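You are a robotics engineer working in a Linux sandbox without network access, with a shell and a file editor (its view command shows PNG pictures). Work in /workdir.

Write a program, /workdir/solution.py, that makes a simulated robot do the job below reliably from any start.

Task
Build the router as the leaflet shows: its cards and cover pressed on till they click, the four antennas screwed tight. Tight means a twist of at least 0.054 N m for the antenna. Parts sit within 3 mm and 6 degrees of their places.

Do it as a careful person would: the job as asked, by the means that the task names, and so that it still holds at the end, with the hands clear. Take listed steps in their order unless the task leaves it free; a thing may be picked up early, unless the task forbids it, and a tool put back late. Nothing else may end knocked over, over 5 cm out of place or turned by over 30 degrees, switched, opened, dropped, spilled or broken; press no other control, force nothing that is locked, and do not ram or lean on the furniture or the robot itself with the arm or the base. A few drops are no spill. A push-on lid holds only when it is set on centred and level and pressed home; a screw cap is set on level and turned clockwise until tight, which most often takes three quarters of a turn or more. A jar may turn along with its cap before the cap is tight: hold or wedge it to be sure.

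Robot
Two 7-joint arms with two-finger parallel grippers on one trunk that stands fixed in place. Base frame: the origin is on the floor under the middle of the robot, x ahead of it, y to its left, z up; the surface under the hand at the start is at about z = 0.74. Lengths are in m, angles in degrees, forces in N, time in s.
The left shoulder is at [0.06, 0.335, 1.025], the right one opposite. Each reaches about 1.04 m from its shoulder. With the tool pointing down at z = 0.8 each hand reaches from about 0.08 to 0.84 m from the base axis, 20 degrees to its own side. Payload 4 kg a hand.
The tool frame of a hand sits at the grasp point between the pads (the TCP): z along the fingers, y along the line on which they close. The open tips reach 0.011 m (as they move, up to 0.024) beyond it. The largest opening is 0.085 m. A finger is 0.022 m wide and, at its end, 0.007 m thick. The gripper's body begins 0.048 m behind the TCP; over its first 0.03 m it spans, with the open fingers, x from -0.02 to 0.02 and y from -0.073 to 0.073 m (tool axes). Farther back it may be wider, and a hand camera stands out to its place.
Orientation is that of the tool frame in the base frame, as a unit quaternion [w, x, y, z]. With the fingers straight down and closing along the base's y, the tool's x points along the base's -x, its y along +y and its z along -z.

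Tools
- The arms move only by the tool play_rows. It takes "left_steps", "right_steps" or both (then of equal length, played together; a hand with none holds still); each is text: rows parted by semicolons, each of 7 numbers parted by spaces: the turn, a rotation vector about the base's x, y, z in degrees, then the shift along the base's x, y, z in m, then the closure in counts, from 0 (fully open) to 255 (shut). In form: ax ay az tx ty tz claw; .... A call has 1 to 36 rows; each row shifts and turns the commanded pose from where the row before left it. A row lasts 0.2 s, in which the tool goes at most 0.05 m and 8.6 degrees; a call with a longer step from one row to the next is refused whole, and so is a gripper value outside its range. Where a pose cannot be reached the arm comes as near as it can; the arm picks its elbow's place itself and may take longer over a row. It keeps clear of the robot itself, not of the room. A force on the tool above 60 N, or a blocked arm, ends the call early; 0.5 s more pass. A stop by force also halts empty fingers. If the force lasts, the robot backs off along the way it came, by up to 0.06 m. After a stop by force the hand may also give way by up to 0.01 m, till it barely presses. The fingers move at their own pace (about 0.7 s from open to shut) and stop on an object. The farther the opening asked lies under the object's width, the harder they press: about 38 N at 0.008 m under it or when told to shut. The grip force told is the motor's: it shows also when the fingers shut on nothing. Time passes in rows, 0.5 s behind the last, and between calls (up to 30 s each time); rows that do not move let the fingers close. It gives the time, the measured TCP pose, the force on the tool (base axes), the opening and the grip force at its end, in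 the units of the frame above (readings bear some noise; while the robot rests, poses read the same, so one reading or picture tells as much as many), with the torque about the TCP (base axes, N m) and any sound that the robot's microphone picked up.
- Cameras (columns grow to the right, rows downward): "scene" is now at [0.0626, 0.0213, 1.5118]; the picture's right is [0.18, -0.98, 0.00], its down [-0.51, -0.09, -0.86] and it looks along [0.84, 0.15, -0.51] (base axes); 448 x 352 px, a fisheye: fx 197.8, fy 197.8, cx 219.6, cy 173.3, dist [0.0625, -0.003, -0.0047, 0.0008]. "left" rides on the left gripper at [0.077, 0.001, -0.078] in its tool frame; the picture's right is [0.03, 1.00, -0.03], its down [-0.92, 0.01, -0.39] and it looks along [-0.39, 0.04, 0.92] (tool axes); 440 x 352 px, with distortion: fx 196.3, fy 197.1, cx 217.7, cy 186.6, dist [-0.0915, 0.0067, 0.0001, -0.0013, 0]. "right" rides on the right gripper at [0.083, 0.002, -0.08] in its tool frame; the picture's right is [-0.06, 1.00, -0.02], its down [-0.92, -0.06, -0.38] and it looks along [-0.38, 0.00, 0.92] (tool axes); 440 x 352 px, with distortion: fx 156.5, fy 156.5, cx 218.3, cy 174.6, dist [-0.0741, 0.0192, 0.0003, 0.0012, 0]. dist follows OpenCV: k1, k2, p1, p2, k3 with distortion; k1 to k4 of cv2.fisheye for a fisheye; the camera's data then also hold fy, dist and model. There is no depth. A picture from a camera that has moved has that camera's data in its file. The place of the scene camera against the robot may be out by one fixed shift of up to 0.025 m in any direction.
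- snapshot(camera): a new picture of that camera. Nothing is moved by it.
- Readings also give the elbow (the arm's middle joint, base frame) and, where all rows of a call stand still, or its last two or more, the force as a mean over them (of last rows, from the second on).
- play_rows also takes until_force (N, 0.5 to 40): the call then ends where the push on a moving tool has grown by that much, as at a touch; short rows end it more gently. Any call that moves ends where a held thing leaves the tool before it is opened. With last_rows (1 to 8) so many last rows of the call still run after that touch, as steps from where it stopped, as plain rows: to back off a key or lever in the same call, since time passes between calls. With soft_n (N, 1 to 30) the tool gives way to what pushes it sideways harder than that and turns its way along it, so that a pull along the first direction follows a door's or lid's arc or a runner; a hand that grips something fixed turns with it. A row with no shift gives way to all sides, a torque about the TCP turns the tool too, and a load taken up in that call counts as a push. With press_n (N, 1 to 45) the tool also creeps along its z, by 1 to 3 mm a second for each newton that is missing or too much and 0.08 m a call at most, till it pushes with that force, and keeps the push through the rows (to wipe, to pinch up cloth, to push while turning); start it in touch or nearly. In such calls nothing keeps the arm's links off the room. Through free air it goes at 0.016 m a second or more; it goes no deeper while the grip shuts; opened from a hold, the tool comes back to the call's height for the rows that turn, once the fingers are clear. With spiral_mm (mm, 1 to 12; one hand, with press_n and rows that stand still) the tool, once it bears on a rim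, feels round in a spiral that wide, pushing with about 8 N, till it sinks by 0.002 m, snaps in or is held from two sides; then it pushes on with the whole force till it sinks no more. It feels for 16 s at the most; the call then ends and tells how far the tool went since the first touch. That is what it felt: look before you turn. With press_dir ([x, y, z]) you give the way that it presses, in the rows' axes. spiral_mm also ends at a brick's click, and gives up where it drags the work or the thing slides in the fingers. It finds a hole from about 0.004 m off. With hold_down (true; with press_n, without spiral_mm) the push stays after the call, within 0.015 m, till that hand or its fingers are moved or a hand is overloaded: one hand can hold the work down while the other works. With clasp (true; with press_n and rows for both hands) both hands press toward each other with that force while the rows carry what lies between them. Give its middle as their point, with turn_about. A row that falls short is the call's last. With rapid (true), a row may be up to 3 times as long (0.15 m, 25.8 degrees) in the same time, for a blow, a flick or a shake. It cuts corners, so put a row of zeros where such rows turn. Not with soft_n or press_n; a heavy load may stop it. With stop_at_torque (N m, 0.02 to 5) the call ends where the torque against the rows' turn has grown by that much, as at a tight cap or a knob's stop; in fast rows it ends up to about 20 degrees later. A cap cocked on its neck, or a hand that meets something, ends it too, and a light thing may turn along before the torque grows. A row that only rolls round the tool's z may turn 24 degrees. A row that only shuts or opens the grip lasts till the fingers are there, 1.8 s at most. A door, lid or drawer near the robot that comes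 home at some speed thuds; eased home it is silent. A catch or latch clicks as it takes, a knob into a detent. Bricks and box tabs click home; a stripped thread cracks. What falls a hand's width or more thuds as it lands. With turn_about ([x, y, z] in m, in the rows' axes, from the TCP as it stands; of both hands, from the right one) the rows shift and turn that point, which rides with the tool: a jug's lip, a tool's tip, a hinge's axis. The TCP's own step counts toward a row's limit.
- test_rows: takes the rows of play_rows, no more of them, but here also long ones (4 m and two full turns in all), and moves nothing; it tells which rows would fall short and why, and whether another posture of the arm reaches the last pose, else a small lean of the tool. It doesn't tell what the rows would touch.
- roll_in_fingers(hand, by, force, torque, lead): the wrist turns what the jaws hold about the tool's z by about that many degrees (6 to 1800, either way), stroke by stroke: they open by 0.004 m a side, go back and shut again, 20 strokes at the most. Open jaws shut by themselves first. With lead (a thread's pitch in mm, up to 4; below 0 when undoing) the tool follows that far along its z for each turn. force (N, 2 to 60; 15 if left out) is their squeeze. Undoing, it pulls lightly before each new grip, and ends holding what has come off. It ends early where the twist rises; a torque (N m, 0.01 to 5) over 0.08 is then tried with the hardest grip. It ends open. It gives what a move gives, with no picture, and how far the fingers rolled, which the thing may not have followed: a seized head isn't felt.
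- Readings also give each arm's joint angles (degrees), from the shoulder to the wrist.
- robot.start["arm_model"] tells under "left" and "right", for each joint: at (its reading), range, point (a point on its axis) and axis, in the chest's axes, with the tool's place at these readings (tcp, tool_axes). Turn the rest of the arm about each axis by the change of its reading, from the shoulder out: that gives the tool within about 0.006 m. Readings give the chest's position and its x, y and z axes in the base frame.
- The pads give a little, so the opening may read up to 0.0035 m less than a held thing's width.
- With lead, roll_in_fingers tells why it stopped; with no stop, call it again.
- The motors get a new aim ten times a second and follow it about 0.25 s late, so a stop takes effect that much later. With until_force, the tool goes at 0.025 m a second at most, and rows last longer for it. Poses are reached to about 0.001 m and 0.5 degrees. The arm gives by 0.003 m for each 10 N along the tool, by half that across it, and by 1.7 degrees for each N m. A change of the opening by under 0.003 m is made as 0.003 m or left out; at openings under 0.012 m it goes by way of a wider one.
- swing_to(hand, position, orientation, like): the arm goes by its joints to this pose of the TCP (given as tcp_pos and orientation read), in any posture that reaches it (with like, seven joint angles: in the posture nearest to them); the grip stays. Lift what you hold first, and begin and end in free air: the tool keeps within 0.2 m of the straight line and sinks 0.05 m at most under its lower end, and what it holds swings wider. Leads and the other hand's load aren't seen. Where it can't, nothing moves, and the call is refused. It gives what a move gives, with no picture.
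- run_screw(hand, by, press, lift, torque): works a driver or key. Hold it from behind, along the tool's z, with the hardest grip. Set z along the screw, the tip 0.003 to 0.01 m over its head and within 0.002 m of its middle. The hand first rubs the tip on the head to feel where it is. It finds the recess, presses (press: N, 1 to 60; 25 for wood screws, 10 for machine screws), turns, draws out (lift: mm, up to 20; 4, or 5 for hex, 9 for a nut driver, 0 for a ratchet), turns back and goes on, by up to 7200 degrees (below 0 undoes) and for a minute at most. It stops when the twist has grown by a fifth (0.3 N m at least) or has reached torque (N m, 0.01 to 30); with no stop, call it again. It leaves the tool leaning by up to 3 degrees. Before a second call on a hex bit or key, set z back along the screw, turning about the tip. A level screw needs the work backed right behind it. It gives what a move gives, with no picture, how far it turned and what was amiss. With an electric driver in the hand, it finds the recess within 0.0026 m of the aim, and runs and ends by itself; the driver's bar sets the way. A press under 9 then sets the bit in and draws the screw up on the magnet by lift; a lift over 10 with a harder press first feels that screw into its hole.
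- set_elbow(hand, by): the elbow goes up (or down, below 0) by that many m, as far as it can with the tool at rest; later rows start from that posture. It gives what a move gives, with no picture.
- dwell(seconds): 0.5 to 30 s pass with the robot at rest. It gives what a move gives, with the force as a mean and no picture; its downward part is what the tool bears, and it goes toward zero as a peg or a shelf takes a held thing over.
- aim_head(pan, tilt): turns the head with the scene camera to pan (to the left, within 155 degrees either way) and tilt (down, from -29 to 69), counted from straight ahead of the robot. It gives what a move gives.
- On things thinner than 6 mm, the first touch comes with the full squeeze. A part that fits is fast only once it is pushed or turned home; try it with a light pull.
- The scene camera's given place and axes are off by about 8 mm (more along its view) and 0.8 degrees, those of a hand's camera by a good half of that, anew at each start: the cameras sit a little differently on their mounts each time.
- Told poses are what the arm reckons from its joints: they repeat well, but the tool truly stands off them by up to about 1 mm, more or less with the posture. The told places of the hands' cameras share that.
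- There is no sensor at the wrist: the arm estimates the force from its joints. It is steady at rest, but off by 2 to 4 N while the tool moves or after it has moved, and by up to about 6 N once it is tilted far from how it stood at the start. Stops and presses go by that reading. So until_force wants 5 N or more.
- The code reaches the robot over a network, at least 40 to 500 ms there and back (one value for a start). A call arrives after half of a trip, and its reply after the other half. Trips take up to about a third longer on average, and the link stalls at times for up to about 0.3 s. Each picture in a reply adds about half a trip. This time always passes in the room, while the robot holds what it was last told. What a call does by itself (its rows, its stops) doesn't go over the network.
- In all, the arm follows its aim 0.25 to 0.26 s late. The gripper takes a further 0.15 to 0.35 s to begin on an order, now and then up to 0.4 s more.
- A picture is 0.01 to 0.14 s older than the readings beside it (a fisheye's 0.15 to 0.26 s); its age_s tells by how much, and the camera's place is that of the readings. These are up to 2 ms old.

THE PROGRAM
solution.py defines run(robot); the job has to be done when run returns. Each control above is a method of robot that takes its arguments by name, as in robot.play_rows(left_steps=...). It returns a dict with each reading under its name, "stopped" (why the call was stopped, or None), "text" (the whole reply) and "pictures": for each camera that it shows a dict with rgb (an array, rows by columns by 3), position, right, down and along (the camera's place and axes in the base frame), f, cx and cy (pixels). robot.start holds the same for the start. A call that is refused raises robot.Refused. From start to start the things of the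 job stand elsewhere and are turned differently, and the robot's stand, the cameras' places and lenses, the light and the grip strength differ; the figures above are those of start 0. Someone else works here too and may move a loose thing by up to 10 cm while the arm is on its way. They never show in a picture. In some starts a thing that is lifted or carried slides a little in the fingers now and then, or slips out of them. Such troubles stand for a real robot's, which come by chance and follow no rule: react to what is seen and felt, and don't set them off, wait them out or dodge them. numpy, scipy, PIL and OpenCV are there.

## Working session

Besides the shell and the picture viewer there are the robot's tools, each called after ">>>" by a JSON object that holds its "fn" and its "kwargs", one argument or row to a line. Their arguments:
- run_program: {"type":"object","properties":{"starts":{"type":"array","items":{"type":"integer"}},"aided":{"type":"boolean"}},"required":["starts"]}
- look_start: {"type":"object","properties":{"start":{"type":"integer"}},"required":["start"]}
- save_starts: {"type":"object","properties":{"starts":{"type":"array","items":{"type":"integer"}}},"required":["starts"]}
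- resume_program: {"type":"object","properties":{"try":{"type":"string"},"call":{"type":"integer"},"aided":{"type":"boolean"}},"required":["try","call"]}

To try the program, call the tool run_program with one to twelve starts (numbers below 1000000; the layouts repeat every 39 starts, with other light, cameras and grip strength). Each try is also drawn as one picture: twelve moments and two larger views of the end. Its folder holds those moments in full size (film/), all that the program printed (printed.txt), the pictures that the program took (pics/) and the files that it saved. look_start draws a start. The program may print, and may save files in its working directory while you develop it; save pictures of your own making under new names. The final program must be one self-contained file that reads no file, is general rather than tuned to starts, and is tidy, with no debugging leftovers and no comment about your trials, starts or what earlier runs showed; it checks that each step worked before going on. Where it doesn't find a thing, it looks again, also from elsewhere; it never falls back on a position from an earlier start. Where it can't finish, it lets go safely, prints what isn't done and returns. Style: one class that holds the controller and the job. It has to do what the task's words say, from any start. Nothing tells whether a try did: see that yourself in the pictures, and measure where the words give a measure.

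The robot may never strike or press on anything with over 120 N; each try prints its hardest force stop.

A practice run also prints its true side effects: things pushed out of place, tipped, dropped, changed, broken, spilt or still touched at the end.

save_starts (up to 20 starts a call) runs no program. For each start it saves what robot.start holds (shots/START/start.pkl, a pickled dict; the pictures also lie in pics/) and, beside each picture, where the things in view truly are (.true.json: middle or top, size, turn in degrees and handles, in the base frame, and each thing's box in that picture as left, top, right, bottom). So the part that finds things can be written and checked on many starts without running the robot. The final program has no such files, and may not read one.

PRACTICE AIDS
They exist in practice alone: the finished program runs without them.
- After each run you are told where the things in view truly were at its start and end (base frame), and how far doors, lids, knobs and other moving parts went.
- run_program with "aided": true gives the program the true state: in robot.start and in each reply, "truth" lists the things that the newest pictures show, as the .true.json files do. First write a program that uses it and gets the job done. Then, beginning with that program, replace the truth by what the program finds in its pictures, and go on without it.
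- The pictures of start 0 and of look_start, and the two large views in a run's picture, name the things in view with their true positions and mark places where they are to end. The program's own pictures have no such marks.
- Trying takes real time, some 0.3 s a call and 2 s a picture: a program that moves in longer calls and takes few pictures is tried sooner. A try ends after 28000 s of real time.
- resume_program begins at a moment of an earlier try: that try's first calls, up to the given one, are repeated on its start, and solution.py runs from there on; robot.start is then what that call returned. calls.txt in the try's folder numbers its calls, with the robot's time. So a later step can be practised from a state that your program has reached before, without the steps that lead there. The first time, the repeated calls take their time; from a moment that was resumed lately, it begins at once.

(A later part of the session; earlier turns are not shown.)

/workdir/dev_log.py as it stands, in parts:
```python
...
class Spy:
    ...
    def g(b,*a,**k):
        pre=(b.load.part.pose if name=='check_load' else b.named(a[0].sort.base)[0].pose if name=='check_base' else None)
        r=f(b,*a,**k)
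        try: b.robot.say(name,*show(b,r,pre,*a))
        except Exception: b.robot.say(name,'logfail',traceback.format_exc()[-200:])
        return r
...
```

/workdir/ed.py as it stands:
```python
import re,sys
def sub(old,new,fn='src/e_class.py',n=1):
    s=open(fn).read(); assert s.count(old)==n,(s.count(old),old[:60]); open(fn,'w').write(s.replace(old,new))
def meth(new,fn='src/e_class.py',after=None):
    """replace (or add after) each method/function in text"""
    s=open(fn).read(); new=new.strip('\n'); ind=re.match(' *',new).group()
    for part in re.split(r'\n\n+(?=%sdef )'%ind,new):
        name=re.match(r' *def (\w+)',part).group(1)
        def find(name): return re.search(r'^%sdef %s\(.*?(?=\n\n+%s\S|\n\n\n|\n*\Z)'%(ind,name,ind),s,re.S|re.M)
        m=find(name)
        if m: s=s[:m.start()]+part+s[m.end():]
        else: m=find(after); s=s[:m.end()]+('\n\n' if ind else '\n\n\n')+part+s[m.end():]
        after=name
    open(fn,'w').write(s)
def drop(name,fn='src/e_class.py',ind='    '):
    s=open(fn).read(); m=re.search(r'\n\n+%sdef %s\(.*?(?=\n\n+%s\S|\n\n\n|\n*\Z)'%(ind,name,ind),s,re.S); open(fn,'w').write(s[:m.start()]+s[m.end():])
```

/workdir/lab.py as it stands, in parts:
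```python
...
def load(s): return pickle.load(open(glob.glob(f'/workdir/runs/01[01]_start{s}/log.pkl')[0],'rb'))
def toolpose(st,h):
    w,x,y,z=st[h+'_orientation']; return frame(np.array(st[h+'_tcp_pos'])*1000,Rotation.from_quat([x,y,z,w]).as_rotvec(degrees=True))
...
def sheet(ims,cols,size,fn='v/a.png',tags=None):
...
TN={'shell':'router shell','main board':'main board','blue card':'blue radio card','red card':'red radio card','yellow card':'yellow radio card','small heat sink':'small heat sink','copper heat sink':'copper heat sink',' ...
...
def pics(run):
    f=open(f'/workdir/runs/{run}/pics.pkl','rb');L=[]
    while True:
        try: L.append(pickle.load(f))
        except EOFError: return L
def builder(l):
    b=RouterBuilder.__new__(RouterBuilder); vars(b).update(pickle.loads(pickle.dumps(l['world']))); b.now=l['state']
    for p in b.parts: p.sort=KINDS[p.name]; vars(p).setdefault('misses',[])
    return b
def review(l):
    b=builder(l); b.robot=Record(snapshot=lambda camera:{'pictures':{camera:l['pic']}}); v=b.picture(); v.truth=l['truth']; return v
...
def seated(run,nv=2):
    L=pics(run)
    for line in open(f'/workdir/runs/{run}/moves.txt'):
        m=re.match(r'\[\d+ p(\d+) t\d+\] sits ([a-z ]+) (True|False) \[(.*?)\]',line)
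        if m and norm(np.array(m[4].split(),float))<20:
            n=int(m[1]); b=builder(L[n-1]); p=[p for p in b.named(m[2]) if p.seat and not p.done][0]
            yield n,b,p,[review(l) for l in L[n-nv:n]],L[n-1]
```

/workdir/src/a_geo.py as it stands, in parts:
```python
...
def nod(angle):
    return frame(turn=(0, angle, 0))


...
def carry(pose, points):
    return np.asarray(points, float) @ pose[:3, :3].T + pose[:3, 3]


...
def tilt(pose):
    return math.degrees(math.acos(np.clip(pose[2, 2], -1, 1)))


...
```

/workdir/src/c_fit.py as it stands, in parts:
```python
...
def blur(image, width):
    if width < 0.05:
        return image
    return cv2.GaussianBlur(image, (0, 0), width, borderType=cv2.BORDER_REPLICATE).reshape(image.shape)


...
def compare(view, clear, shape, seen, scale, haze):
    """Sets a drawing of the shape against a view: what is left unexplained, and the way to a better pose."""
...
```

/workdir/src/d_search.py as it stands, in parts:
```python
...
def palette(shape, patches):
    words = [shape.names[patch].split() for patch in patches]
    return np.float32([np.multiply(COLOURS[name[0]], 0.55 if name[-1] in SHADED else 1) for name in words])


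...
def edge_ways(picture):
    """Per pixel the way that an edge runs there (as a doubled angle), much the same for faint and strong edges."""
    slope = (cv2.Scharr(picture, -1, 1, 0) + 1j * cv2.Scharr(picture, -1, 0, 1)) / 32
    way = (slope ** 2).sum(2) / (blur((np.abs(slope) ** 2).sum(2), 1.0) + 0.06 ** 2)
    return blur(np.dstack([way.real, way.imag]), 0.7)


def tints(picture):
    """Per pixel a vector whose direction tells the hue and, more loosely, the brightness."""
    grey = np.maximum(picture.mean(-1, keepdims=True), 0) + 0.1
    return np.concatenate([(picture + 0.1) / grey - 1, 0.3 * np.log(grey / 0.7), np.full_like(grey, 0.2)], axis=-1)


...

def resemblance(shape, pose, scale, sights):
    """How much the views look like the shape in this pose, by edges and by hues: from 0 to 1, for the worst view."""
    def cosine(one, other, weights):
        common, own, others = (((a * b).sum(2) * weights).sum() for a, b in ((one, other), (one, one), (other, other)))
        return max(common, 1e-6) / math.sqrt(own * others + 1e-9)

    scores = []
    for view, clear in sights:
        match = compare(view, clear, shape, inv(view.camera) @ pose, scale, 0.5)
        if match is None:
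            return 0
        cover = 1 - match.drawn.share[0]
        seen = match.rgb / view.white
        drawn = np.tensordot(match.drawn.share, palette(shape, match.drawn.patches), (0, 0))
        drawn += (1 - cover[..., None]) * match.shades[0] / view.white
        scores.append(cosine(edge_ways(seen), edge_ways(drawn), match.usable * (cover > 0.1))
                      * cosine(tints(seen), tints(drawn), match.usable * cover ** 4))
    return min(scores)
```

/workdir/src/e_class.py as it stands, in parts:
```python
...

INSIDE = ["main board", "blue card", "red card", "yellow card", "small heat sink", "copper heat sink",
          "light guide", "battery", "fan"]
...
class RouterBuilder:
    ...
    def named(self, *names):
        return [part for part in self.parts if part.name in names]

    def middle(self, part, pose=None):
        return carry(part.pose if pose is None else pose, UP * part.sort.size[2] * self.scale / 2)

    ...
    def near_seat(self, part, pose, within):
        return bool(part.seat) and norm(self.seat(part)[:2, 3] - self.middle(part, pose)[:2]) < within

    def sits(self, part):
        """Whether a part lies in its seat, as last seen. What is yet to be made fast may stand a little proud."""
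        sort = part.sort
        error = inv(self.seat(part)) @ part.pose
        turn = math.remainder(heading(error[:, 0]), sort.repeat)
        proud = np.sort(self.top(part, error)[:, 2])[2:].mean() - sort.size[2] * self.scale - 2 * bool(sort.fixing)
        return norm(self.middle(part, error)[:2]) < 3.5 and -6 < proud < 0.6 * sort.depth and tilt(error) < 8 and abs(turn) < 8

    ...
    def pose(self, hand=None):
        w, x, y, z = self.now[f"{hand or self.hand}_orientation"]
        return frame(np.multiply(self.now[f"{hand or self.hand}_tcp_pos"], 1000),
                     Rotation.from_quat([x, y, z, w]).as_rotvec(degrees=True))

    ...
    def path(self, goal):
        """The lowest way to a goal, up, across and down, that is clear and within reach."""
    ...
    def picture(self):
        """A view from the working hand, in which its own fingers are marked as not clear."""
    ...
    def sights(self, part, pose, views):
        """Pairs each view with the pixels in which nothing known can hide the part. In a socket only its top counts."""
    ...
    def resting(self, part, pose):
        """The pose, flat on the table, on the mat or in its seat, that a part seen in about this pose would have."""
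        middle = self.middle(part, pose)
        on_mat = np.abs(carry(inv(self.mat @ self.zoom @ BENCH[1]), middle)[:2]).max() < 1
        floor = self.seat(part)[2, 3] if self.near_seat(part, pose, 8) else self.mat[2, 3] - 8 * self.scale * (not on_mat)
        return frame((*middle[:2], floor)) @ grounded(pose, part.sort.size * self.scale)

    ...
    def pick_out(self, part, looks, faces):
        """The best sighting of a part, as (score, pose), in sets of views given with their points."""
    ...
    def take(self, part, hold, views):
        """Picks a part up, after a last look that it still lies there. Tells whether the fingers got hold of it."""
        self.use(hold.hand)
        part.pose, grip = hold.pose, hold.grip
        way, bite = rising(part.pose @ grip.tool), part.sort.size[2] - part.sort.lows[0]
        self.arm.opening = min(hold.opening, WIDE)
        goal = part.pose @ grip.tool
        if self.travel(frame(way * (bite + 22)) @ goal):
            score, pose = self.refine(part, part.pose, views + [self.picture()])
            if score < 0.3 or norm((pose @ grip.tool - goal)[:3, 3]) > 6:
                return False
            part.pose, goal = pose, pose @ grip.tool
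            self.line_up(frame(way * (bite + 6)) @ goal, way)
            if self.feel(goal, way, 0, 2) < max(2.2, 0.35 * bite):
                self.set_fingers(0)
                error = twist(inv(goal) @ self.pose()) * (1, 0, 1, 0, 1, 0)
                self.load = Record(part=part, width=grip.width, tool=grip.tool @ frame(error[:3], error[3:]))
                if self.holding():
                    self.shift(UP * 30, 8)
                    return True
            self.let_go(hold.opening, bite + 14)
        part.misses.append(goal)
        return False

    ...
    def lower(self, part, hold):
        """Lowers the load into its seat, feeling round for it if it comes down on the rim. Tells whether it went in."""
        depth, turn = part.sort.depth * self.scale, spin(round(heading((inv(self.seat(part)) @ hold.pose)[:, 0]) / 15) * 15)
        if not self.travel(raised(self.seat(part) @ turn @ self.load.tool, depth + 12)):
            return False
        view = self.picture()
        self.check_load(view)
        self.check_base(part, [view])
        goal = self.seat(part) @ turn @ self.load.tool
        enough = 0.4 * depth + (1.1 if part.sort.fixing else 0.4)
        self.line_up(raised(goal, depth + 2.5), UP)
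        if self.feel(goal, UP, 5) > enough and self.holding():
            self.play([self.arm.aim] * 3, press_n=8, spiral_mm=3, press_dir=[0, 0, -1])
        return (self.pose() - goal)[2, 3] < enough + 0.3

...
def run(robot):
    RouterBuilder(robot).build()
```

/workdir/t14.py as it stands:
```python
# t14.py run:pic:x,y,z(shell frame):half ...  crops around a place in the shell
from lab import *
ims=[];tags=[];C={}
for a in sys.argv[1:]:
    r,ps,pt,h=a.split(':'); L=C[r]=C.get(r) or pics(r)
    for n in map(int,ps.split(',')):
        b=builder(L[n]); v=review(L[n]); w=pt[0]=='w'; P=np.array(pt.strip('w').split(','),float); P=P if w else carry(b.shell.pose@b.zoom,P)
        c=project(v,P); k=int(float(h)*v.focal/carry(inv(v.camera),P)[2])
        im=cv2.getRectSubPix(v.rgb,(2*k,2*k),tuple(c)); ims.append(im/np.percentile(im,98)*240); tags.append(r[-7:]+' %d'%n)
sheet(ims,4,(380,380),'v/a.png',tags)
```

View /workdir/v/a.png

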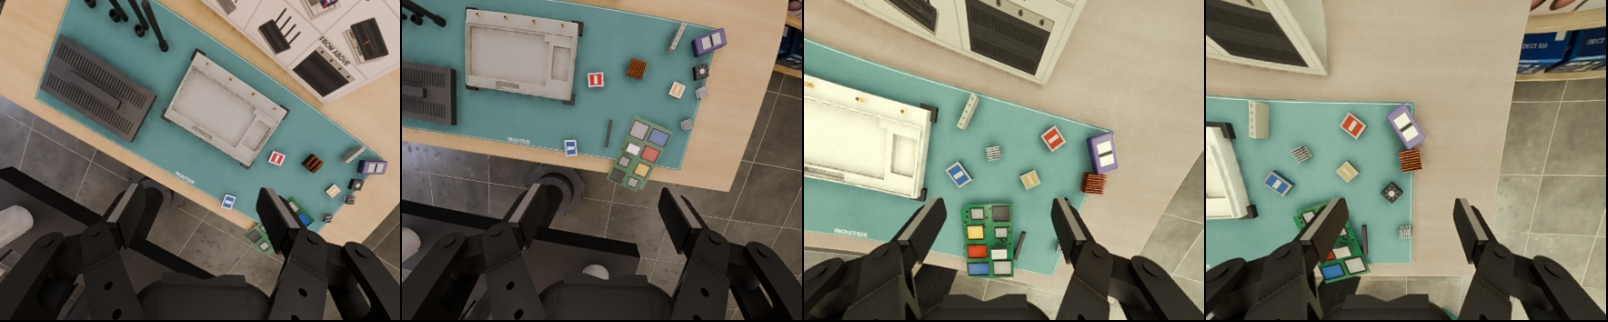

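```bash
cd /workdir && grep -n "refine small\|take small\|plan small" runs/018_start15/moves.txt | grep -v "refine small heat sink 0.[0-3]" | cut -c1-125 | sed 's/small heat sink//' | awk '{k=$5" "$6" "$7" "$8" "$9} !(k in s){s[k]=1;print}' | sed -n '3,40p'; grep "p30 .*refine small" runs/018_start15/moves.txt | tail -5 | cut -c1-120
```

```text
105:[65 p30 t160] refine  0.40 2 [ 851. -116.  767.] err [288.7 162.7  16.8] yaw -9.4 tilt 27.3/0
201:[203 p65 t482] refine  0.72 3 [695. -85. 749.] err [-0.7  0.1 -0.7] yaw -0.6 tilt 0.0/0
203:[203 p65 t482] plan  right cost 1.4 w 22 open 38 lean 10 -> right cost 1.0 w 22 open 38 lean 10  True
204:[205 p66 t487] refine  0.72 4 [695. -85. 749.] err [-0.8  0.  -0.7] yaw -0.6 tilt 0.0/0
208:[212 p66 t503] take  True 21.7 [ 42.  69.  52.  46. -39.  77. -68.]
215:[225 p70 t527] refine  0.71 3 [653. 104. 761.] err [-0.5 -0.1 -1.1] yaw 0.6 tilt 0.0/0
250:[239 p77 t563] refine  0.52 2 [ 857. -109.  768.] err [ 199.5 -216.4    4.7] yaw 18.8 tilt 40.2/0
272:[243 p79 t573] refine  0.43 2 [820. -92. 741.] err [ 165.7 -196.1  -20.6] yaw -3.1 tilt 0.0/0
273:[243 p79 t573] refine  0.42 2 [844.  31. 757.] err [187.3 -74.1  -5.2] yaw -16.1 tilt 25.4/0
294:[253 p84 t600] refine  0.40 2 [837.  36. 755.] err [181.4 -70.8  -7.3] yaw -8.0 tilt 28.1/0
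311:[257 p86 t611] refine  0.56 2 [ 857. -112.  769.] err [ 198.4 -218.     5.1] yaw 12.6 tilt 43.5/0
333:[261 p88 t621] refine  0.45 2 [843.  31. 758.] err [185.9 -74.   -4.6] yaw -15.9 tilt 25.7/0
377:[277 p95 t670] refine  0.42 2 [829.  76. 745.] err [172.2 -30.8 -17.6] yaw -15.2 tilt 33.9/0
378:[277 p95 t670] refine  0.48 2 [832. 107. 751.] err [175.2   0.1 -12.2] yaw -7.2 tilt 38.5/0
440:[295 p104 t725] refine  0.47 2 [827. -48. 739.] err [ 169.5 -152.2  -22.9] yaw -3.2 tilt 25.2/0
441:[295 p104 t725] refine  0.45 2 [833.  98. 747.] err [176.2  -9.5 -15.9] yaw -13.0 tilt 37.0/0
442:[295 p104 t725] refine  0.40 2 [821. -71. 741.] err [ 167.  -174.7  -20.6] yaw -3.5 tilt 0.0/0
451:[302 p107 t744] refine  0.43 3 [819. -50. 741.] err [ 165.3 -153.7  -20.6] yaw -4.0 tilt 0.0/0
462:[302 p107 t744] plan  right cost 9.3 w 22 open 38 lean 20 -> right cost 2.0 w 22 open 38 lean 20 cramped T
467:[311 p108 t773] take  False 38.0 [ 25.  71.  10.  33.  -2.  58. -22.]
468:[317 p111 t782] refine  0.42 3 [823. -53. 741.] err [ 169.1 -156.8  -20.6] yaw -2.7 tilt 0.0/0
479:[317 p111 t782] plan  right cost 13.7 w 22 open 31 lean 20 -> right cost 2.0 w 22 open 38 lean 20 cramped 
484:[325 p112 t809] take  False 30.8 [ 26.  72.  16.  32.  -9.  58. -18.]
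485:[331 p115 t819] refine  0.41 3 [827. -54. 741.] err [ 172.7 -158.2  -20.6] yaw -2.1 tilt 0.0/0
496:[331 p115 t819] plan  right cost 23.0 w 22 open 26 lean 20 -> right cost 2.0 w 22 open 38 lean 20 cramped 
501:[341 p116 t850] take  False 25.8 [ 27.  73.  21.  30. -16.  60. -15.]
502:[347 p119 t859] refine  0.42 3 [831. -52. 741.] err [ 176.7 -155.7  -20.6] yaw -1.8 tilt 0.0/0
513:[347 p119 t859] plan  right cost 26.5 w 22 open 26 lean 30 -> right cost 3.4 w 22 open 38 lean 30 cramped 
518:[356 p120 t887] take  False 25.8 [ 34.  67.  30.  51. -25.  38. -10.]
519:[362 p123 t897] refine  0.41 3 [832. -52. 741.] err [ 178.2 -155.9  -20.6] yaw -1.2 tilt 0.0/0
530:[362 p123 t897] plan  right cost 29.9 w 22 open 26 lean 30 -> right cost 3.4 w 22 open 38 lean 30 cramped 
535:[371 p124 t924] take  False 25.8 [ 36.  68.  34.  51. -30.  39.  -6.]
536:[377 p127 t933] refine  0.41 3 [834. -52. 741.] err [ 179.6 -156.   -20.6] yaw -1.6 tilt 0.0/0
547:[377 p127 t933] plan  right cost 33.2 w 22 open 26 lean 30 -> right cost 3.4 w 22 open 38 lean 30 cramped 
552:[387 p128 t963] take  False 25.8 [ 37.  69.  37.  50. -34.  40.  -5.]
553:[393 p131 t973] refine  0.41 3 [835. -50. 741.] err [ 181.3 -154.   -20.6] yaw -1.1 tilt 0.0/0
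564:[393 p131 t973] plan  right cost 36.7 w 22 open 26 lean 30 -> right cost 3.4 w 22 open 38 lean 30 cramped 
565:[395 p132 t985] refine  0.41 4 [835. -50. 741.] err [ 181.2 -153.8  -20.6] yaw -1.0 tilt 0.0/0
[65 p30 t160] refine small heat sink 0.31 2 [ 558. -279.  749.] err [-0.9 -0.2 -0.7] yaw -1.5 tilt 0.0/0
[65 p30 t160] refine small heat sink 0.05 2 [ 423. -301.  741.] err [-136.5  -21.9   -8.6] yaw -8.0 tilt 0.0/0
[65 p30 t160] refine small heat sink 0.44 2 [ 847. -117.  759.] err [283.9 162.4   8.2] yaw -11.8 tilt 29.2/0
[65 p30 t160] refine small heat sink 0.25 2 [ 419. -284.  741.] err [-140.2   -4.6   -8.6] yaw -3.9 tilt 0.0/0
[65 p30 t160] refine small heat sink 0.40 2 [ 851. -116.  767.] err [288.7 162.7  16.8] yaw -9.4 tilt 27.3/0
```

```bash
cd /workdir && cat > t22.py <<'E'
import re,glob,sys,numpy as np,collections
D=collections.defaultdict(list)
for f in sum([glob.glob(f'runs/{r}_start*/moves.txt') for r in sys.argv[1:]],[]):
    R=[];
    for l in open(f):
        m=re.match(r'\[\d+ p(\d+) t\d+\] refine ([a-z ]+) ([\d.]+) (\d) \[(.*?)\](?: err \[(.*?)\])?',l)
        if m: R.append((m[2],float(m[3]),int(m[4]),np.array(m[5].split(),float),m[6] and np.linalg.norm(np.array(m[6].split(),float)),m[1]))
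    seen=set()
    for n,s,v,p,e,k in R:
        if (n,s,k) in seen: continue
        seen.add((n,s,k))
        ok=any(r[0]==n and r[4] is not None and r[4]<5 and np.linalg.norm(r[3]-p)<2.5 for r in R)
        near=any(r[0]==n and r[4] is not None and r[4]<5 and np.linalg.norm(r[3]-p)<25 for r in R)
        if ok or not near: D[n,min(v,3),ok].append(s)
for n in sorted({k[0] for k in D}):
    print('%-16s'%n,*['v%d T%s F%s'%(v,np.percentile(D[n,v,True] or [0],[0,10,50]).round(2),np.sort(D[n,v,False])[::-1][:3]) for v in (2,3)])
E
python t22.py 018; python t14.py 018_start15:22,23,24,25:w559,-279,757:35 018_start15:104,105:w819,-50,748:35 018_start15:62,63:w695,-85,757:35
```

```text
antenna          v2 T[0. 0. 0.] F[] v3 T[0.27 0.73 0.83] F[0.24 0.13 0.09]
battery          v2 T[0.81 0.82 0.88] F[0.21 0.2  0.19] v3 T[0.72 0.78 0.84] F[]
blue card        v2 T[0.83 0.85 0.89] F[0.34 0.31 0.27] v3 T[0.42 0.85 0.9 ] F[]
copper heat sink v2 T[0.68 0.69 0.79] F[0.4  0.4  0.36] v3 T[0.62 0.73 0.78] F[]
cover            v2 T[0.61 0.63 0.68] F[0.48 0.28 0.26] v3 T[0.6  0.64 0.74] F[0.04 0.02 0.  ]
fan              v2 T[0.75 0.76 0.84] F[0.35 0.35 0.32] v3 T[0.55 0.57 0.66] F[0.17 0.15 0.13]
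light guide      v2 T[0.78 0.8  0.86] F[0.65 0.63 0.59] v3 T[0.64 0.72 0.8 ] F[]
main board       v2 T[0.74 0.77 0.82] F[0.2  0.18 0.15] v3 T[0.66 0.73 0.79] F[0.]
red card         v2 T[0.88 0.9  0.92] F[0.56 0.53 0.51] v3 T[0.85 0.87 0.9 ] F[]
small heat sink  v2 T[0.29 0.35 0.6 ] F[0.56 0.55 0.52] v3 T[0.   0.19 0.59] F[0.43 0.42 0.42]
yellow card      v2 T[0.81 0.82 0.9 ] F[0.36 0.33 0.33] v3 T[0.76 0.79 0.87] F[]
```

View /workdir/v/a.png

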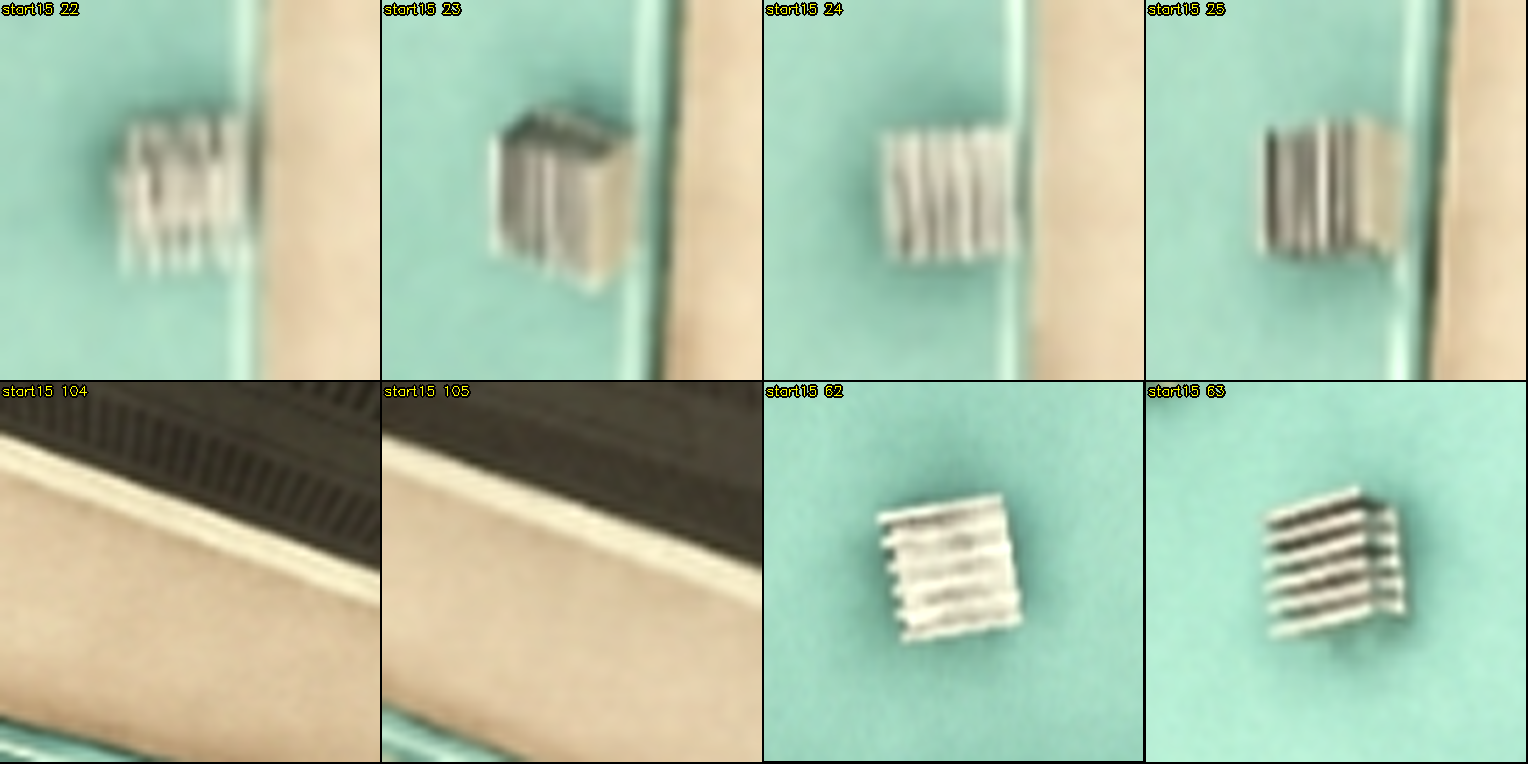

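```bash
cd /workdir && cat > t23.py <<'E'
# collect true/false candidates with their drawings
from lab import *
from multiprocessing import Pool
def cache(b,p,pose,views):
    out=[]
    for v,c in b.sights(p,pose,views):
        m=compare(v,c,p.sort.shape,inv(v.camera)@pose,b.scale,0.5)
        if m is None: return None
        out.append(dict(seen=m.rgb/v.white,cover=1-m.drawn.share[0],pal=np.tensordot(m.drawn.share,palette(p.sort.shape,m.drawn.patches),(0,0)),ground=m.shades[0]/v.white,usable=m.usable,fit=(m.rgb-m.rest)/v.white))
    return out
def job(run):
    L=pics(run); R=[]; done=set(); V={}
    def vw(i):
        if i not in V: V[i]=review(L[i])
        return V[i]
    for line in open(f'runs/{run}/moves.txt'):
        m=re.match(r'\[\d+ p(\d+) t\d+\] refine ([a-z ]+) ([\d.]+) ([23]) \[(.*?)\]',line)
        if not m or (m[1],m[2]) in done: continue
        done.add((m[1],m[2])); n=int(m[1]); nv=int(m[4]); b=builder(L[n-1]); pos=np.array(m[5].split(),float)
        p=min(b.named(m[2]),key=lambda p:(0 if nv==2 else 1e4) if p.pose is None else norm(p.pose[:3,3]-pos))
        survey=nv==2 and m[2] in INSIDE and b.named('fan')[0].pose is None
        T=[np.array(t['centre'])*1000 for l in L[n-(10 if survey else nv):n+(0 if nv==3 else 70)] for t in l['truth'] if t['name']==TN[p.name]]
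        def add(sc,pose,views,tag):
            e=min([norm(t-b.middle(p,pose)) for t in T] or [99]); c=cache(b,p,pose,views)
            if c and (e<4 or (e>25 and sc>0.2)): R.append(dict(run=run,n=n,name=p.name,ok=e<4,nv=nv,sc=sc,c=c,tilt=tilt(pose),at=carry(inv(b.mat),pose[:3,3]),seat=b.near_seat(p,pose,8),tag=tag))
        rf=b.refine
        if nv==3 and p.pose is not None:
            views=[vw(i) for i in range(n-3,n)]; add(*rf(p,p.pose,views),views,'own')
        if p.name in('small heat sink','light guide','red card','copper heat sink') and (nv==2 or n%2):
            def refine(part,guess,views):
                r=rf(part,guess,views); add(*r,views,'lead'); return r
            b.refine=refine; looks=[]
            for k in range(n-(10 if survey else nv),n,nv):
                v=vw(k); a=(toolpose(L[k]['state'],L[k]['cam'])@nod(-13))[:3,2]; c=v.camera[:3,3]; looks.append((c+a*(b.mat[2,3]-c[2])/a[2],[vw(i) for i in range(k,k+nv)]))
            b.pick_out(p,looks,1)
    return R
if __name__=='__main__':
  with Pool(2) as pool: R=sum(pool.map(job,['018_start%d'%s for s in (15,3,8,14,16,17,18)],1),[])
  pickle.dump(R,open('cand.pkl','wb')); print(len(R))
E
time python t23.py; ls -la cand.pkl
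```

```text
641
-rw-r--r-- 1 agent agent 377722619 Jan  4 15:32 cand.pkl
real	4m23.632s
user	7m43.979s
sys	0m2.774s
```

```bash
cd /workdir && cat > t24.py <<'E'
from lab import *
R=pickle.load(open('cand.pkl','rb'))
def cos(a,b,w,fl=0,dc=0):
    if dc:
        W=w[...,None]/(w.sum()+1e-9); a=a-dc*(a*W).sum((0,1)); b=b-dc*(b*W).sum((0,1))
    c,o,t=(((x*y).sum(2)*w).sum() for x,y in((a,b),(a,a),(b,b)))
    return max(c,1e-6)/math.sqrt(max(o,fl*t)*t+1e-9)
for r in R:
    r['m']=[]
    for c in r['c']:
        cov=c['cover']; dr=c['pal']+(1-cov[...,None])*c['ground']; es,ed=edge_ways(c['seen']),edge_ways(dr); w=c['usable']*(cov>0.1)
        ts,td,tg=tints(c['seen']),tints(dr),tints(c['ground'])
        ring=c['usable']*(cov<0.05); g=(ts*ring[...,None]).sum((0,1))/(ring.sum()+1e-9)
        sil=edge_ways(0.5*cov[...,None].repeat(2,2)); 
        r['m'].append(dict(e=cos(es,ed,w),ef=cos(es,ed,w,0.5),edc=cos(es,ed,w,0.5,1),eh=cos(es,ed,w,0.5,0.6),t=cos(ts,td,c['usable']*cov**4),o=cos(ts-g,td-g,c['usable'],0.3),sil=cos(es,sil,c['usable']*(cov>0.1)*(cov<0.9),0.5,1),efit=cos(es,edge_ways(np.float32(c['fit'])),w,0.5,1)))
def show(tag,f,agg=min):
    print('==',tag)
    for n in sorted({r['name'] for r in R}):
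        o=''
        for nv,seat in ((2,0),(3,0),(3,1)):
            S=lambda ok:np.sort([agg([f(Record(**m)) for m in r['m']]) for r in R if r['name']==n and r['nv']==nv and r['ok']==ok and r['seat']==seat])
            o+=' | T%s F%s'%(np.percentile(S(True),[0,50]).round(2) if len(S(True)) else '',S(False)[::-1][:2])
        if n in('small heat sink','light guide','red card','copper heat sink') or tag[0]=='*': print('%-5s'%n[:5],o.replace('0.','.'))
if __name__=='__main__':
  show('old',lambda m:m.e*m.t);show('floor',lambda m:m.ef*m.t);show('dc',lambda m:m.edc*m.t);show('o',lambda m:m.o);show('sil',lambda m:m.sil)
  for r in R: del r['c']
  pickle.dump(R,open('cand2.pkl','wb'))
E
python t24.py
```

```text
== old
coppe  | T[.68 .78] F[.54 .5 ] | T[.74 .79] F[.34 .28] | T[.6  .76] F[]
light  | T[.78 .86] F[.64 .6 ] | T[.78 .82] F[.64 .6 ] | T[.61 .75] F[]
red c  | T[.89 .92] F[.64 .63] | T[.87 .89] F[.36 .34] | T[.85 .91] F[]
small  | T[.32 .62] F[.76 .73] | T[.14 .64] F[.57 .54] | T[.42 .64] F[]
== floor
coppe  | T[.68 .78] F[.54 .5 ] | T[.74 .79] F[.34 .28] | T[.6  .76] F[]
light  | T[.78 .86] F[.64 .6 ] | T[.78 .82] F[.64 .6 ] | T[.61 .75] F[]
red c  | T[.89 .92] F[.64 .63] | T[.87 .89] F[.36 .34] | T[.85 .91] F[]
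small  | T[.32 .62] F[.76 .73] | T[.14 .64] F[.57 .54] | T[.42 .64] F[]
== dc
coppe  | T[.72 .8 ] F[.54 .52] | T[.66 .7 ] F[.19 .13] | T[.21 .63] F[]
light  | T[.74 .84] F[.51 .49] | T[.74 .79] F[.57 .56] | T[.54 .71] F[]
red c  | T[.88 .92] F[.66 .65] | T[.86 .88] F[.35 .34] | T[.85 .91] F[]
small  | T[.33 .62] F[.79 .75] | T[.19 .57] F[.57 .56] | T[.35 .6 ] F[]
== o
coppe  | T[.94 .96] F[.87 .86] | T[.93 .96] F[.73 .7 ] | T[.88 .92] F[]
light  | T[.91 .96] F[.95 .95] | T[.94 .96] F[.9  .89] | T[.44 .67] F[]
red c  | T[.94 .96] F[.85 .84] | T[.93 .96] F[.58 .56] | T[.96 .97] F[]
small  | T[.82 .91] F[.94 .94] | T[.66 .88] F[.92 .91] | T[.47 .86] F[]
== sil
coppe  | T[.77 .9 ] F[.76 .75] | T[.57 .67] F[.29 .27] | T[.   .38] F[]
light  | T[.6 .8] F[.48 .31] | T[.63 .78] F[.27 .24] | T[.21 .51] F[]
red c  | T[.59 .8 ] F[.93 .89] | T[.61 .7 ] F[.6  .57] | T[.75 .85] F[]
small  | T[.21 .51] F[.92 .84] | T[.06 .31] F[.62 .58] | T[.15 .46] F[]
```

```bash
cd /workdir && cat > t25.py <<'E'
from lab import *
R=pickle.load(open('cand.pkl','rb'))
S=[r for r in R if r['name']=='small heat sink']
F=sorted([r for r in S if not r['ok']],key=lambda r:-r['sc']); G=[]
for r in F:
    if all(r['run']!=g['run'] or norm(r['at']-g['at'])>15 for g in G): G.append(r)
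T=sorted([r for r in S if r['ok']],key=lambda r:r['sc'])[:8]
A=G[:16]+T+sorted([r for r in R if r['name']=='light guide' and not r['ok']],key=lambda r:-r['sc'])[:4]+sorted([r for r in R if r['name']=='red card' and not r['ok']],key=lambda r:-r['sc'])[:4]
sheet([np.vstack([np.hstack([cv2.resize(im,(64,64),interpolation=cv2.INTER_CUBIC)*200 for im in (c['seen'],c['pal']+(1-c['cover'][...,None])*c['ground'])]) for c in r['c'][:2]]) for r in A],8,(190,190),tags=['%s%.2f %s:%d t%d %d'%('FT'[int(r['ok'])],r['sc'],r['run'][9:],r['n'],r['tilt'],r['at'][1]) for r in A])
E
python t25.py
```

```text
(no output)
```

View /workdir/v/a.png

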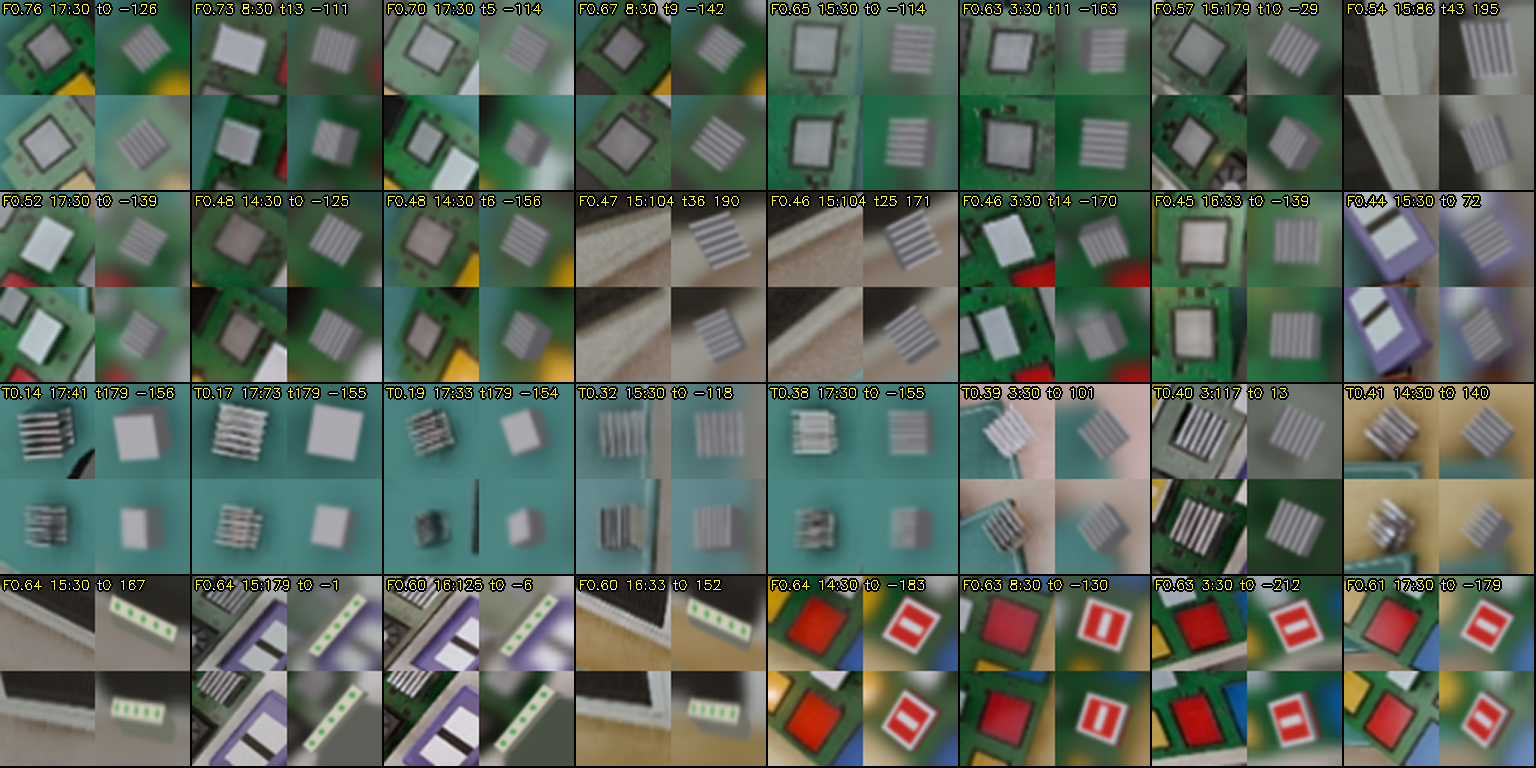

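```bash
cd /workdir && python - <<'E'
from ed import *
sub("r['m'].append(dict(","wi=c['usable']*cv2.erode((cov>0.9).astype(np.float32),np.ones((3,3)))\n        r['m'].append(dict(i=cos(es,ed,wi,1) if wi.sum()>5 else 1,ni=wi.sum(),en=min(1,(norm(es,axis=2)*wi).sum()/((norm(ed,axis=2)*wi).sum()+1e-6)),e1=cos(es,ed,w,1),",'t24.py')
E
python t24.py >/dev/null; cat > t26.py <<'E'
from lab import *
R=[r for r in pickle.load(open('cand2.pkl','rb')) if r['tilt']<170]
B={r:[carry(inv(builder(l).mat),np.array(t['centre'])*1000) for l in pics(r)[20:30] for t in l['truth'] if t['name']=='main board'][0] for r in {r['run'] for r in R}} if not os.path.exists('B.pkl') else pickle.load(open('B.pkl','rb'))
pickle.dump(B,open('B.pkl','wb'))
for r in R: r['cls']=('Ts' if r['seat'] else 'T%d'%r['nv']) if r['ok'] else 'Fb' if norm(r['at']-B[r['run']])<105 or norm(r['at'][:2]/(130,85),np.inf)<1 else 'Fl' if r['at'][1]>135 else 'F'
def show(tag,f,agg=min,names=('small heat sink','light guide','red card','copper heat sink')):
    print('==',tag)
    for n in names:
        o=''
        for c in ('T2','T3','Ts','Fb','Fl','F'):
            S=np.sort([agg([f(Record(**m)) for m in r['m']]) for r in R if r['name']==n and r['cls']==c])*100
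            if len(S): o+=' %s %s'%(c,(np.percentile(S,[0,15,50]) if c[0]=='T' else S[::-1][:3]).astype(int))
        print('%-5s'%n[:5],o)
if __name__=='__main__':
  for k in 'e e1 edc i en o t'.split(): show(k,lambda m:getattr(m,k),names=('small heat sink','light guide'))
E
python t26.py
```

```text
== e
small  T2 [34 44 68] T3 [50 65 73] Ts [53 58 74] Fb [86 79 78] Fl [58 56 51] F [52 49 47]
light  T2 [87 87 90] T3 [82 84 86] Ts [68 72 82] Fb [79 79 76] Fl [74 70 64] F [53 41 23]
== e1
small  T2 [34 44 67] T3 [50 61 68] Ts [51 58 70] Fb [86 79 75] Fl [43 42 41] F [52 36 31]
light  T2 [77 82 89] T3 [76 78 83] Ts [53 63 79] Fb [79 79 73] Fl [71 62 54] F [42 36 16]
== edc
small  T2 [36 44 68] T3 [51 53 68] Ts [39 62 71] Fb [85 83 78] Fl [46 43 43] F [47 35 31]
light  T2 [83 84 88] T3 [76 79 83] Ts [61 68 78] Fb [67 65 65] Fl [62 57 41] F [40  0  0]
== i
small  T2 [ 0 33 61] T3 [24 48 78] Ts [49 58 78] Fb [77 55 36] Fl [43 41 34] F [51 35 34]
light  T2 [43 55 76] T3 [63 65 73] Ts [46 68 78] Fb [84 80 67] Fl [70 50 44] F [30  5  0]
== en
small  T2 [ 72  96 100] T3 [56 65 87] Ts [54 69 96] Fb [100 100 100] Fl [80 75 73] F [94 78 52]
light  T2 [54 69 85] T3 [79 86 95] Ts [82 85 91] Fb [100 100 100] Fl [100 100 100] F [88 72  6]
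== o
small  T2 [82 84 91] T3 [81 82 88] Ts [46 57 85] Fb [91 91 91] Fl [94 93 91] F [92 91 91]
light  T2 [91 93 96] T3 [93 94 96] Ts [44 54 67] Fb [94 94 93] Fl [91 91 89] F [91 81 78]
== t
small  T2 [78 84 88] T3 [72 76 83] Ts [70 76 84] Fb [95 94 92] Fl [95 94 94] F [92 89 89]
light  T2 [87 91 93] T3 [89 89 92] Ts [86 88 91] Fb [87 85 83] Fl [89 87 86] F [87 70 61]
```

```bash
cd /workdir && python - <<'E'
from ed import *
sub("r['m'].append(dict(","bs,bd=tints(blur(c['seen'],1.3)),tints(blur(dr,1.3)); wc=c['usable']*cov**4; w2=c['usable']*cv2.erode((cov>0.9).astype(np.float32),np.ones((7,7)))\n        r['m'].append(dict(b=cos(ts-tg,td-tg,wc,0.5),bb=cos(bs-tg,bd-tg,wc,0.5),tb=cos(bs,bd,wc),i2=cos(es,ed,w2,1) if w2.sum()>5 else .5,",'t24.py')
sub("'e e1 edc i en o t'","'b bb tb i2'",'t26.py')
E
python t24.py >/dev/null; python t26.py; python - <<'E'
from t26 import *
show('mean e1*tb',lambda m:m.e1*m.tb,np.mean)
show('mean e1*t',lambda m:m.e1*m.t,np.mean)
show('mean (e1+i2)/2*t',lambda m:(m.e1+m.i2)/2*m.t,np.mean)
E
```

```text
== b
small  T2 [75 82 88] T3 [19 66 87] Ts [36 62 87] Fb [97 97 94] Fl [88 87 78] F [59 58 55]
light  T2 [94 95 96] T3 [94 94 94] Ts [31 50 67] Fb [89 89 89] Fl [87 80 79] F [64 28  9]
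== bb
small  T2 [82 87 90] T3 [27 76 91] Ts [37 70 94] Fb [98 97 97] Fl [90 88 80] F [71 63 56]
light  T2 [95 96 97] T3 [95 96 96] Ts [21 49 62] Fb [94 92 92] Fl [91 84 84] F [71 27 19]
== tb
small  T2 [84 89 92] T3 [79 83 88] Ts [78 83 89] Fb [97 96 96] Fl [96 95 95] F [93 92 92]
light  T2 [89 93 95] T3 [90 91 94] Ts [90 91 94] Fb [91 89 89] Fl [93 91 91] F [91 77 69]
== i2
small  T2 [ 0 27 58] T3 [21 54 81] Ts [38 64 85] Fb [26 26 20] Fl [50 45 44] F [33 32 31]
light  T2 [50 50 50] T3 [50 50 50] Ts [49 50 50] Fb [97 67 50] Fl [88 83 65] F [50  1  0]
== mean e1*tb
small  T2 [51 58 68] T3 [62 67 73] Ts [66 68 74] Fb [81 81 74] Fl [44 44 40] F [47 42 42]
light  T2 [78 84 85] T3 [76 79 84] Ts [61 70 78] Fb [69 69 67] Fl [63 61 54] F [32 29 22]
red c  T2 [89 89 91] T3 [86 86 88] Ts [87 88 92] Fb [53 53 51] Fl [22] F [50 50 47]
coppe  T2 [71 74 83] T3 [82 84 86] Ts [74 79 83] Fb [56 54 53] Fl [27] F [30 29 29]
== mean e1*t
small  T2 [50 57 68] T3 [59 63 69] Ts [63 65 71] Fb [80 77 72] Fl [44 43 39] F [46 40 40]
light  T2 [77 82 84] T3 [75 78 82] Ts [60 69 76] Fb [65 64 63] Fl [59 58 51] F [29 26 21]
red c  T2 [88 89 90] T3 [85 85 88] Ts [87 88 91] Fb [50 48 48] Fl [20] F [48 47 44]
coppe  T2 [70 73 82] T3 [81 82 84] Ts [73 78 82] Fb [54 53 52] Fl [27] F [27 27 27]
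== mean (e1+i2)/2*t
small  T2 [46 52 64] T3 [58 66 71] Ts [66 70 75] Fb [62 49 49] Fl [38 38 37] F [34 31 29]
light  T2 [68 68 73] T3 [70 70 75] Ts [60 67 72] Fb [64 64 62] Fl [69 65 59] F [29 28 22]
red c  T2 [90 90 91] T3 [87 88 89] Ts [88 88 91] Fb [28 27 25] Fl [21] F [51 50 48]
coppe  T2 [63 66 78] T3 [85 85 86] Ts [74 82 85] Fb [50 46 45] Fl [19] F [27 26 26]
```

```bash
cd /workdir && python - <<'E'
from ed import *
sub("r['m'].append(dict(","r['m'].append(dict(w2=cos(es,ed,w+2*w2,1),w5=cos(es,ed,w+5*w2,1),",'t24.py')
E
python t24.py >/dev/null; python - <<'E'
from t26 import *
show('w2',lambda m:m.w2*m.tb,np.mean,names=('small heat sink','fan','cover','antenna'))
show('w5',lambda m:m.w5*m.tb,np.mean,names=sorted({r['name'] for r in R}))
print([(r['run'],r['n'],round(np.mean([m['w5']*m['tb'] for m in r['m']]),2)) for r in R if r['cls']=='Fb' and r['nv']==3 and r['name']=='small heat sink'])
E
```

```text
== w2
small  T2 [51 54 68] T3 [63 69 74] Ts [69 73 77] Fb [81 80 71] Fl [42 40 37] F [44 42 41]
fan    T3 [69 69 71] Ts [61 65 71]
cover  T3 [72 73 78] Ts [71 74 78]
anten  T3 [71 80 83] Ts [71 80 85]
== w5
anten  T3 [71 80 83] Ts [71 80 85]
batte  T3 [82 85 90] Ts [82 86 90]
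blue   T3 [87 90 91] Ts [83 88 92]
coppe  T2 [61 65 77] T3 [85 87 89] Ts [77 84 89] Fb [54 52 52] Fl [22] F [26 25 24]
cover  T3 [73 74 79] Ts [71 75 78]
fan    T3 [66 68 69] Ts [61 65 73]
light  T2 [75 84 87] T3 [77 80 84] Ts [64 72 80] Fb [72 71 68] Fl [71 68 63] F [37 29 20]
main   T3 [74 77 81] Ts [76 76 79]
red c  T2 [90 91 92] T3 [88 88 90] Ts [88 90 92] Fb [30 30 30] Fl [23] F [55 52 51]
small  T2 [44 53 68] T3 [64 68 75] Ts [70 73 79] Fb [81 78 67] Fl [40 37 37] F [42 41 39]
yello  T3 [59 79 85] Ts [68 83 87]
[('018_start15', 179, np.float32(0.57)), ('018_start15', 179, np.float32(0.31)), ('018_start15', 179, np.float32(0.49)), ('018_start3', 117, np.float32(0.31)), ('018_start3', 117, np.float32(0.35)), ('018_start14', 133, np.float32(0.27)), ('018_start14', 133, np.float32(0.18)), ('018_start16', 83, np.float32(0.29)), ('018_start16', 125, np.float32(0.36)), ('018_start17', 41, np.float32(0.25)), ('018_start18', 75, np.float32(0.36)), ('018_start18', 75, np.float32(0.37)), ('018_start18', 75, np.float32(0.36))]
```

```bash
cd /workdir && python - <<'E'
from ed import *
meth('''
def resemblance(shape, pose, scale, sights):
    """How much the views look like the shape in this pose, by edges (most of all inner ones) and by hues: from 0 to 1."""
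    def cosine(seen, drawn, weights, floor):
        common, found, due = (((a * b).sum(2) * weights).sum() for a, b in ((seen, drawn), (seen, seen), (drawn, drawn)))
        return max(common, 1e-6) / math.sqrt(max(found, floor * due) * due + 1e-9)

    total = 0
    for view, clear in sights:
        match = compare(view, clear, shape, inv(view.camera) @ pose, scale, 0.5)
        if match:
            cover = 1 - match.drawn.share[0]
            seen = match.rgb / view.white
            drawn = np.tensordot(match.drawn.share, palette(shape, match.drawn.patches), (0, 0))
            drawn += (1 - cover[..., None]) * match.shades[0] / view.white
            weights = (cover > 0.1) + 2 * cv2.erode(np.float32(cover > 0.9), np.ones((7, 7)))
            total += (cosine(edge_ways(seen), edge_ways(drawn), match.usable * weights, 1)
                      * cosine(tints(blur(seen, 1.3)), tints(blur(drawn, 1.3)), match.usable * cover ** 4, 0))
    return total / len(sights)
''','src/d_search.py')
sub('''            score, pose = self.refine(part, part.pose, views + [self.picture()])
            if score < 0.3 or''','''            view = self.picture()
            pose = self.refine(part, part.pose, views + [view])[1]
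            score = resemblance(part.sort.shape, pose, self.scale, self.sights(part, pose, [view]))
            if score < 0.3 or''')
E
cat > t27.py <<'E'
# empty seats taken for seated parts? and seated results
from lab import *
from multiprocessing import Pool
def job(run):
    out=run[4:]+': ';emp='   empty:'; prev=None
    for n,b,p,views,l in seated(run,3):
        if p.name in('antenna','cover'): break
        if prev and prev[0]!=p.seat:
            keep=p.pose; sc,p.pose=b.refine(p,b.resting(p,p.pose),prev[1]); emp+=' %s %.2f%s'%(p.name[:3],sc,'!'*bool(b.sits(p))); p.pose=keep
        prev=p.seat,views
        sc,p.pose=b.refine(p,p.pose,views); e=inv(b.seat(p))@p.pose; t=near(l,p.name,p.pose); er=b.middle(p)-np.array(t['centre'])*1000
        if not b.sits(p) or sc<0.62 or t['tilt']>2: out+=' %s@%d %.2f %s(%.1f %.1f %.1f/%.0f) true tilt %d err %s'%(p.name[:3],n,sc,'ok' if b.sits(p) else 'NO',*e[:3,3],tilt(e),t['tilt'],er.round(1))
    return out+'\n'+emp
if __name__=='__main__':
  with Pool(2) as pool: print('\n'.join(pool.map(job,['018_start%d'%s for s in (3,8,14,15,16,17,18)])))
E
time python t27.py
```

```text
start3: 
   empty: blu 0.29 red 0.28 yel 0.29 sma 0.53 sma 0.41 cop 0.07 lig 0.16! bat 0.07 fan 0.19
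start8:  cop@90 0.77 NO(7.7 -6.8 -1.2/1) true tilt 0 err [-5.   1.4 -2.9] cop@94 0.69 NO(2.0 -4.1 -3.3/5) true tilt 0 err [-5.6  7.3 -5. ] cop@100 0.88 NO(5.5 2.1 -0.0/0) true tilt 0 err [-0.5  2.9 -1.6] cop@105 0.93 NO(4.5 -2.8 0.0/0) true tilt 0 err [-0.9 -0.6 -1.6] bat@120 0.86 NO(2.4 -0.3 5.7/15) true tilt 22 err [-0.9  1.6 -0.7]
   empty: blu 0.31 red 0.28 yel 0.30 sma 0.51 sma 0.49 cop 0.05 lig 0.11 bat 0.07! fan 0.15!
start14:  fan@130 0.69 NO(1.3 -3.4 0.0/0) true tilt 0 err [ 0.3  0.2 -0.5]
   empty: blu 0.31 red 0.26 yel 0.30 sma 0.25 sma 0.34 cop 0.17 lig 0.21! bat 0.07 fan 0.08
start15:  fan@176 0.61 ok(0.2 -0.3 0.0/0) true tilt 0 err [ 0.2 -0.3 -0.6]
   empty: blu 0.26 red 0.22 yel 0.29 sma 0.37 cop 0.02 lig 0.23 bat 0.03 fan 0.17 sma 0.35
start16:  fan@115 0.69 NO(-0.6 -0.3 1.9/1) true tilt 0 err [-1.6  0.8  0. ]
   empty: blu 0.32 red 0.24! yel 0.32 sma 0.29 sma 0.36 cop 0.18 lig 0.21 bat 0.05! fan 0.21
start17:  cop@86 0.90 NO(-1.4 -1.3 2.7/2) true tilt 0 err [-0.3  0.6  1.2]
   empty: blu 0.38 red 0.27 yel 0.29 sma 0.51 sma 0.45 cop 0.05 lig 0.29 bat 0.03 fan 0.20
start18:  mai@38 0.76 NO(-0.3 1.4 3.6/5) true tilt 5 err [-1.4  0.6 -1. ]
   empty: blu 0.24 red 0.21! yel 0.24 sma 0.16 sma 0.24 cop 0.08 lig 0.19 bat 0.03 fan 0.11!
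real	0m28.355s
user	0m47.677s
sys	0m1.196s
```

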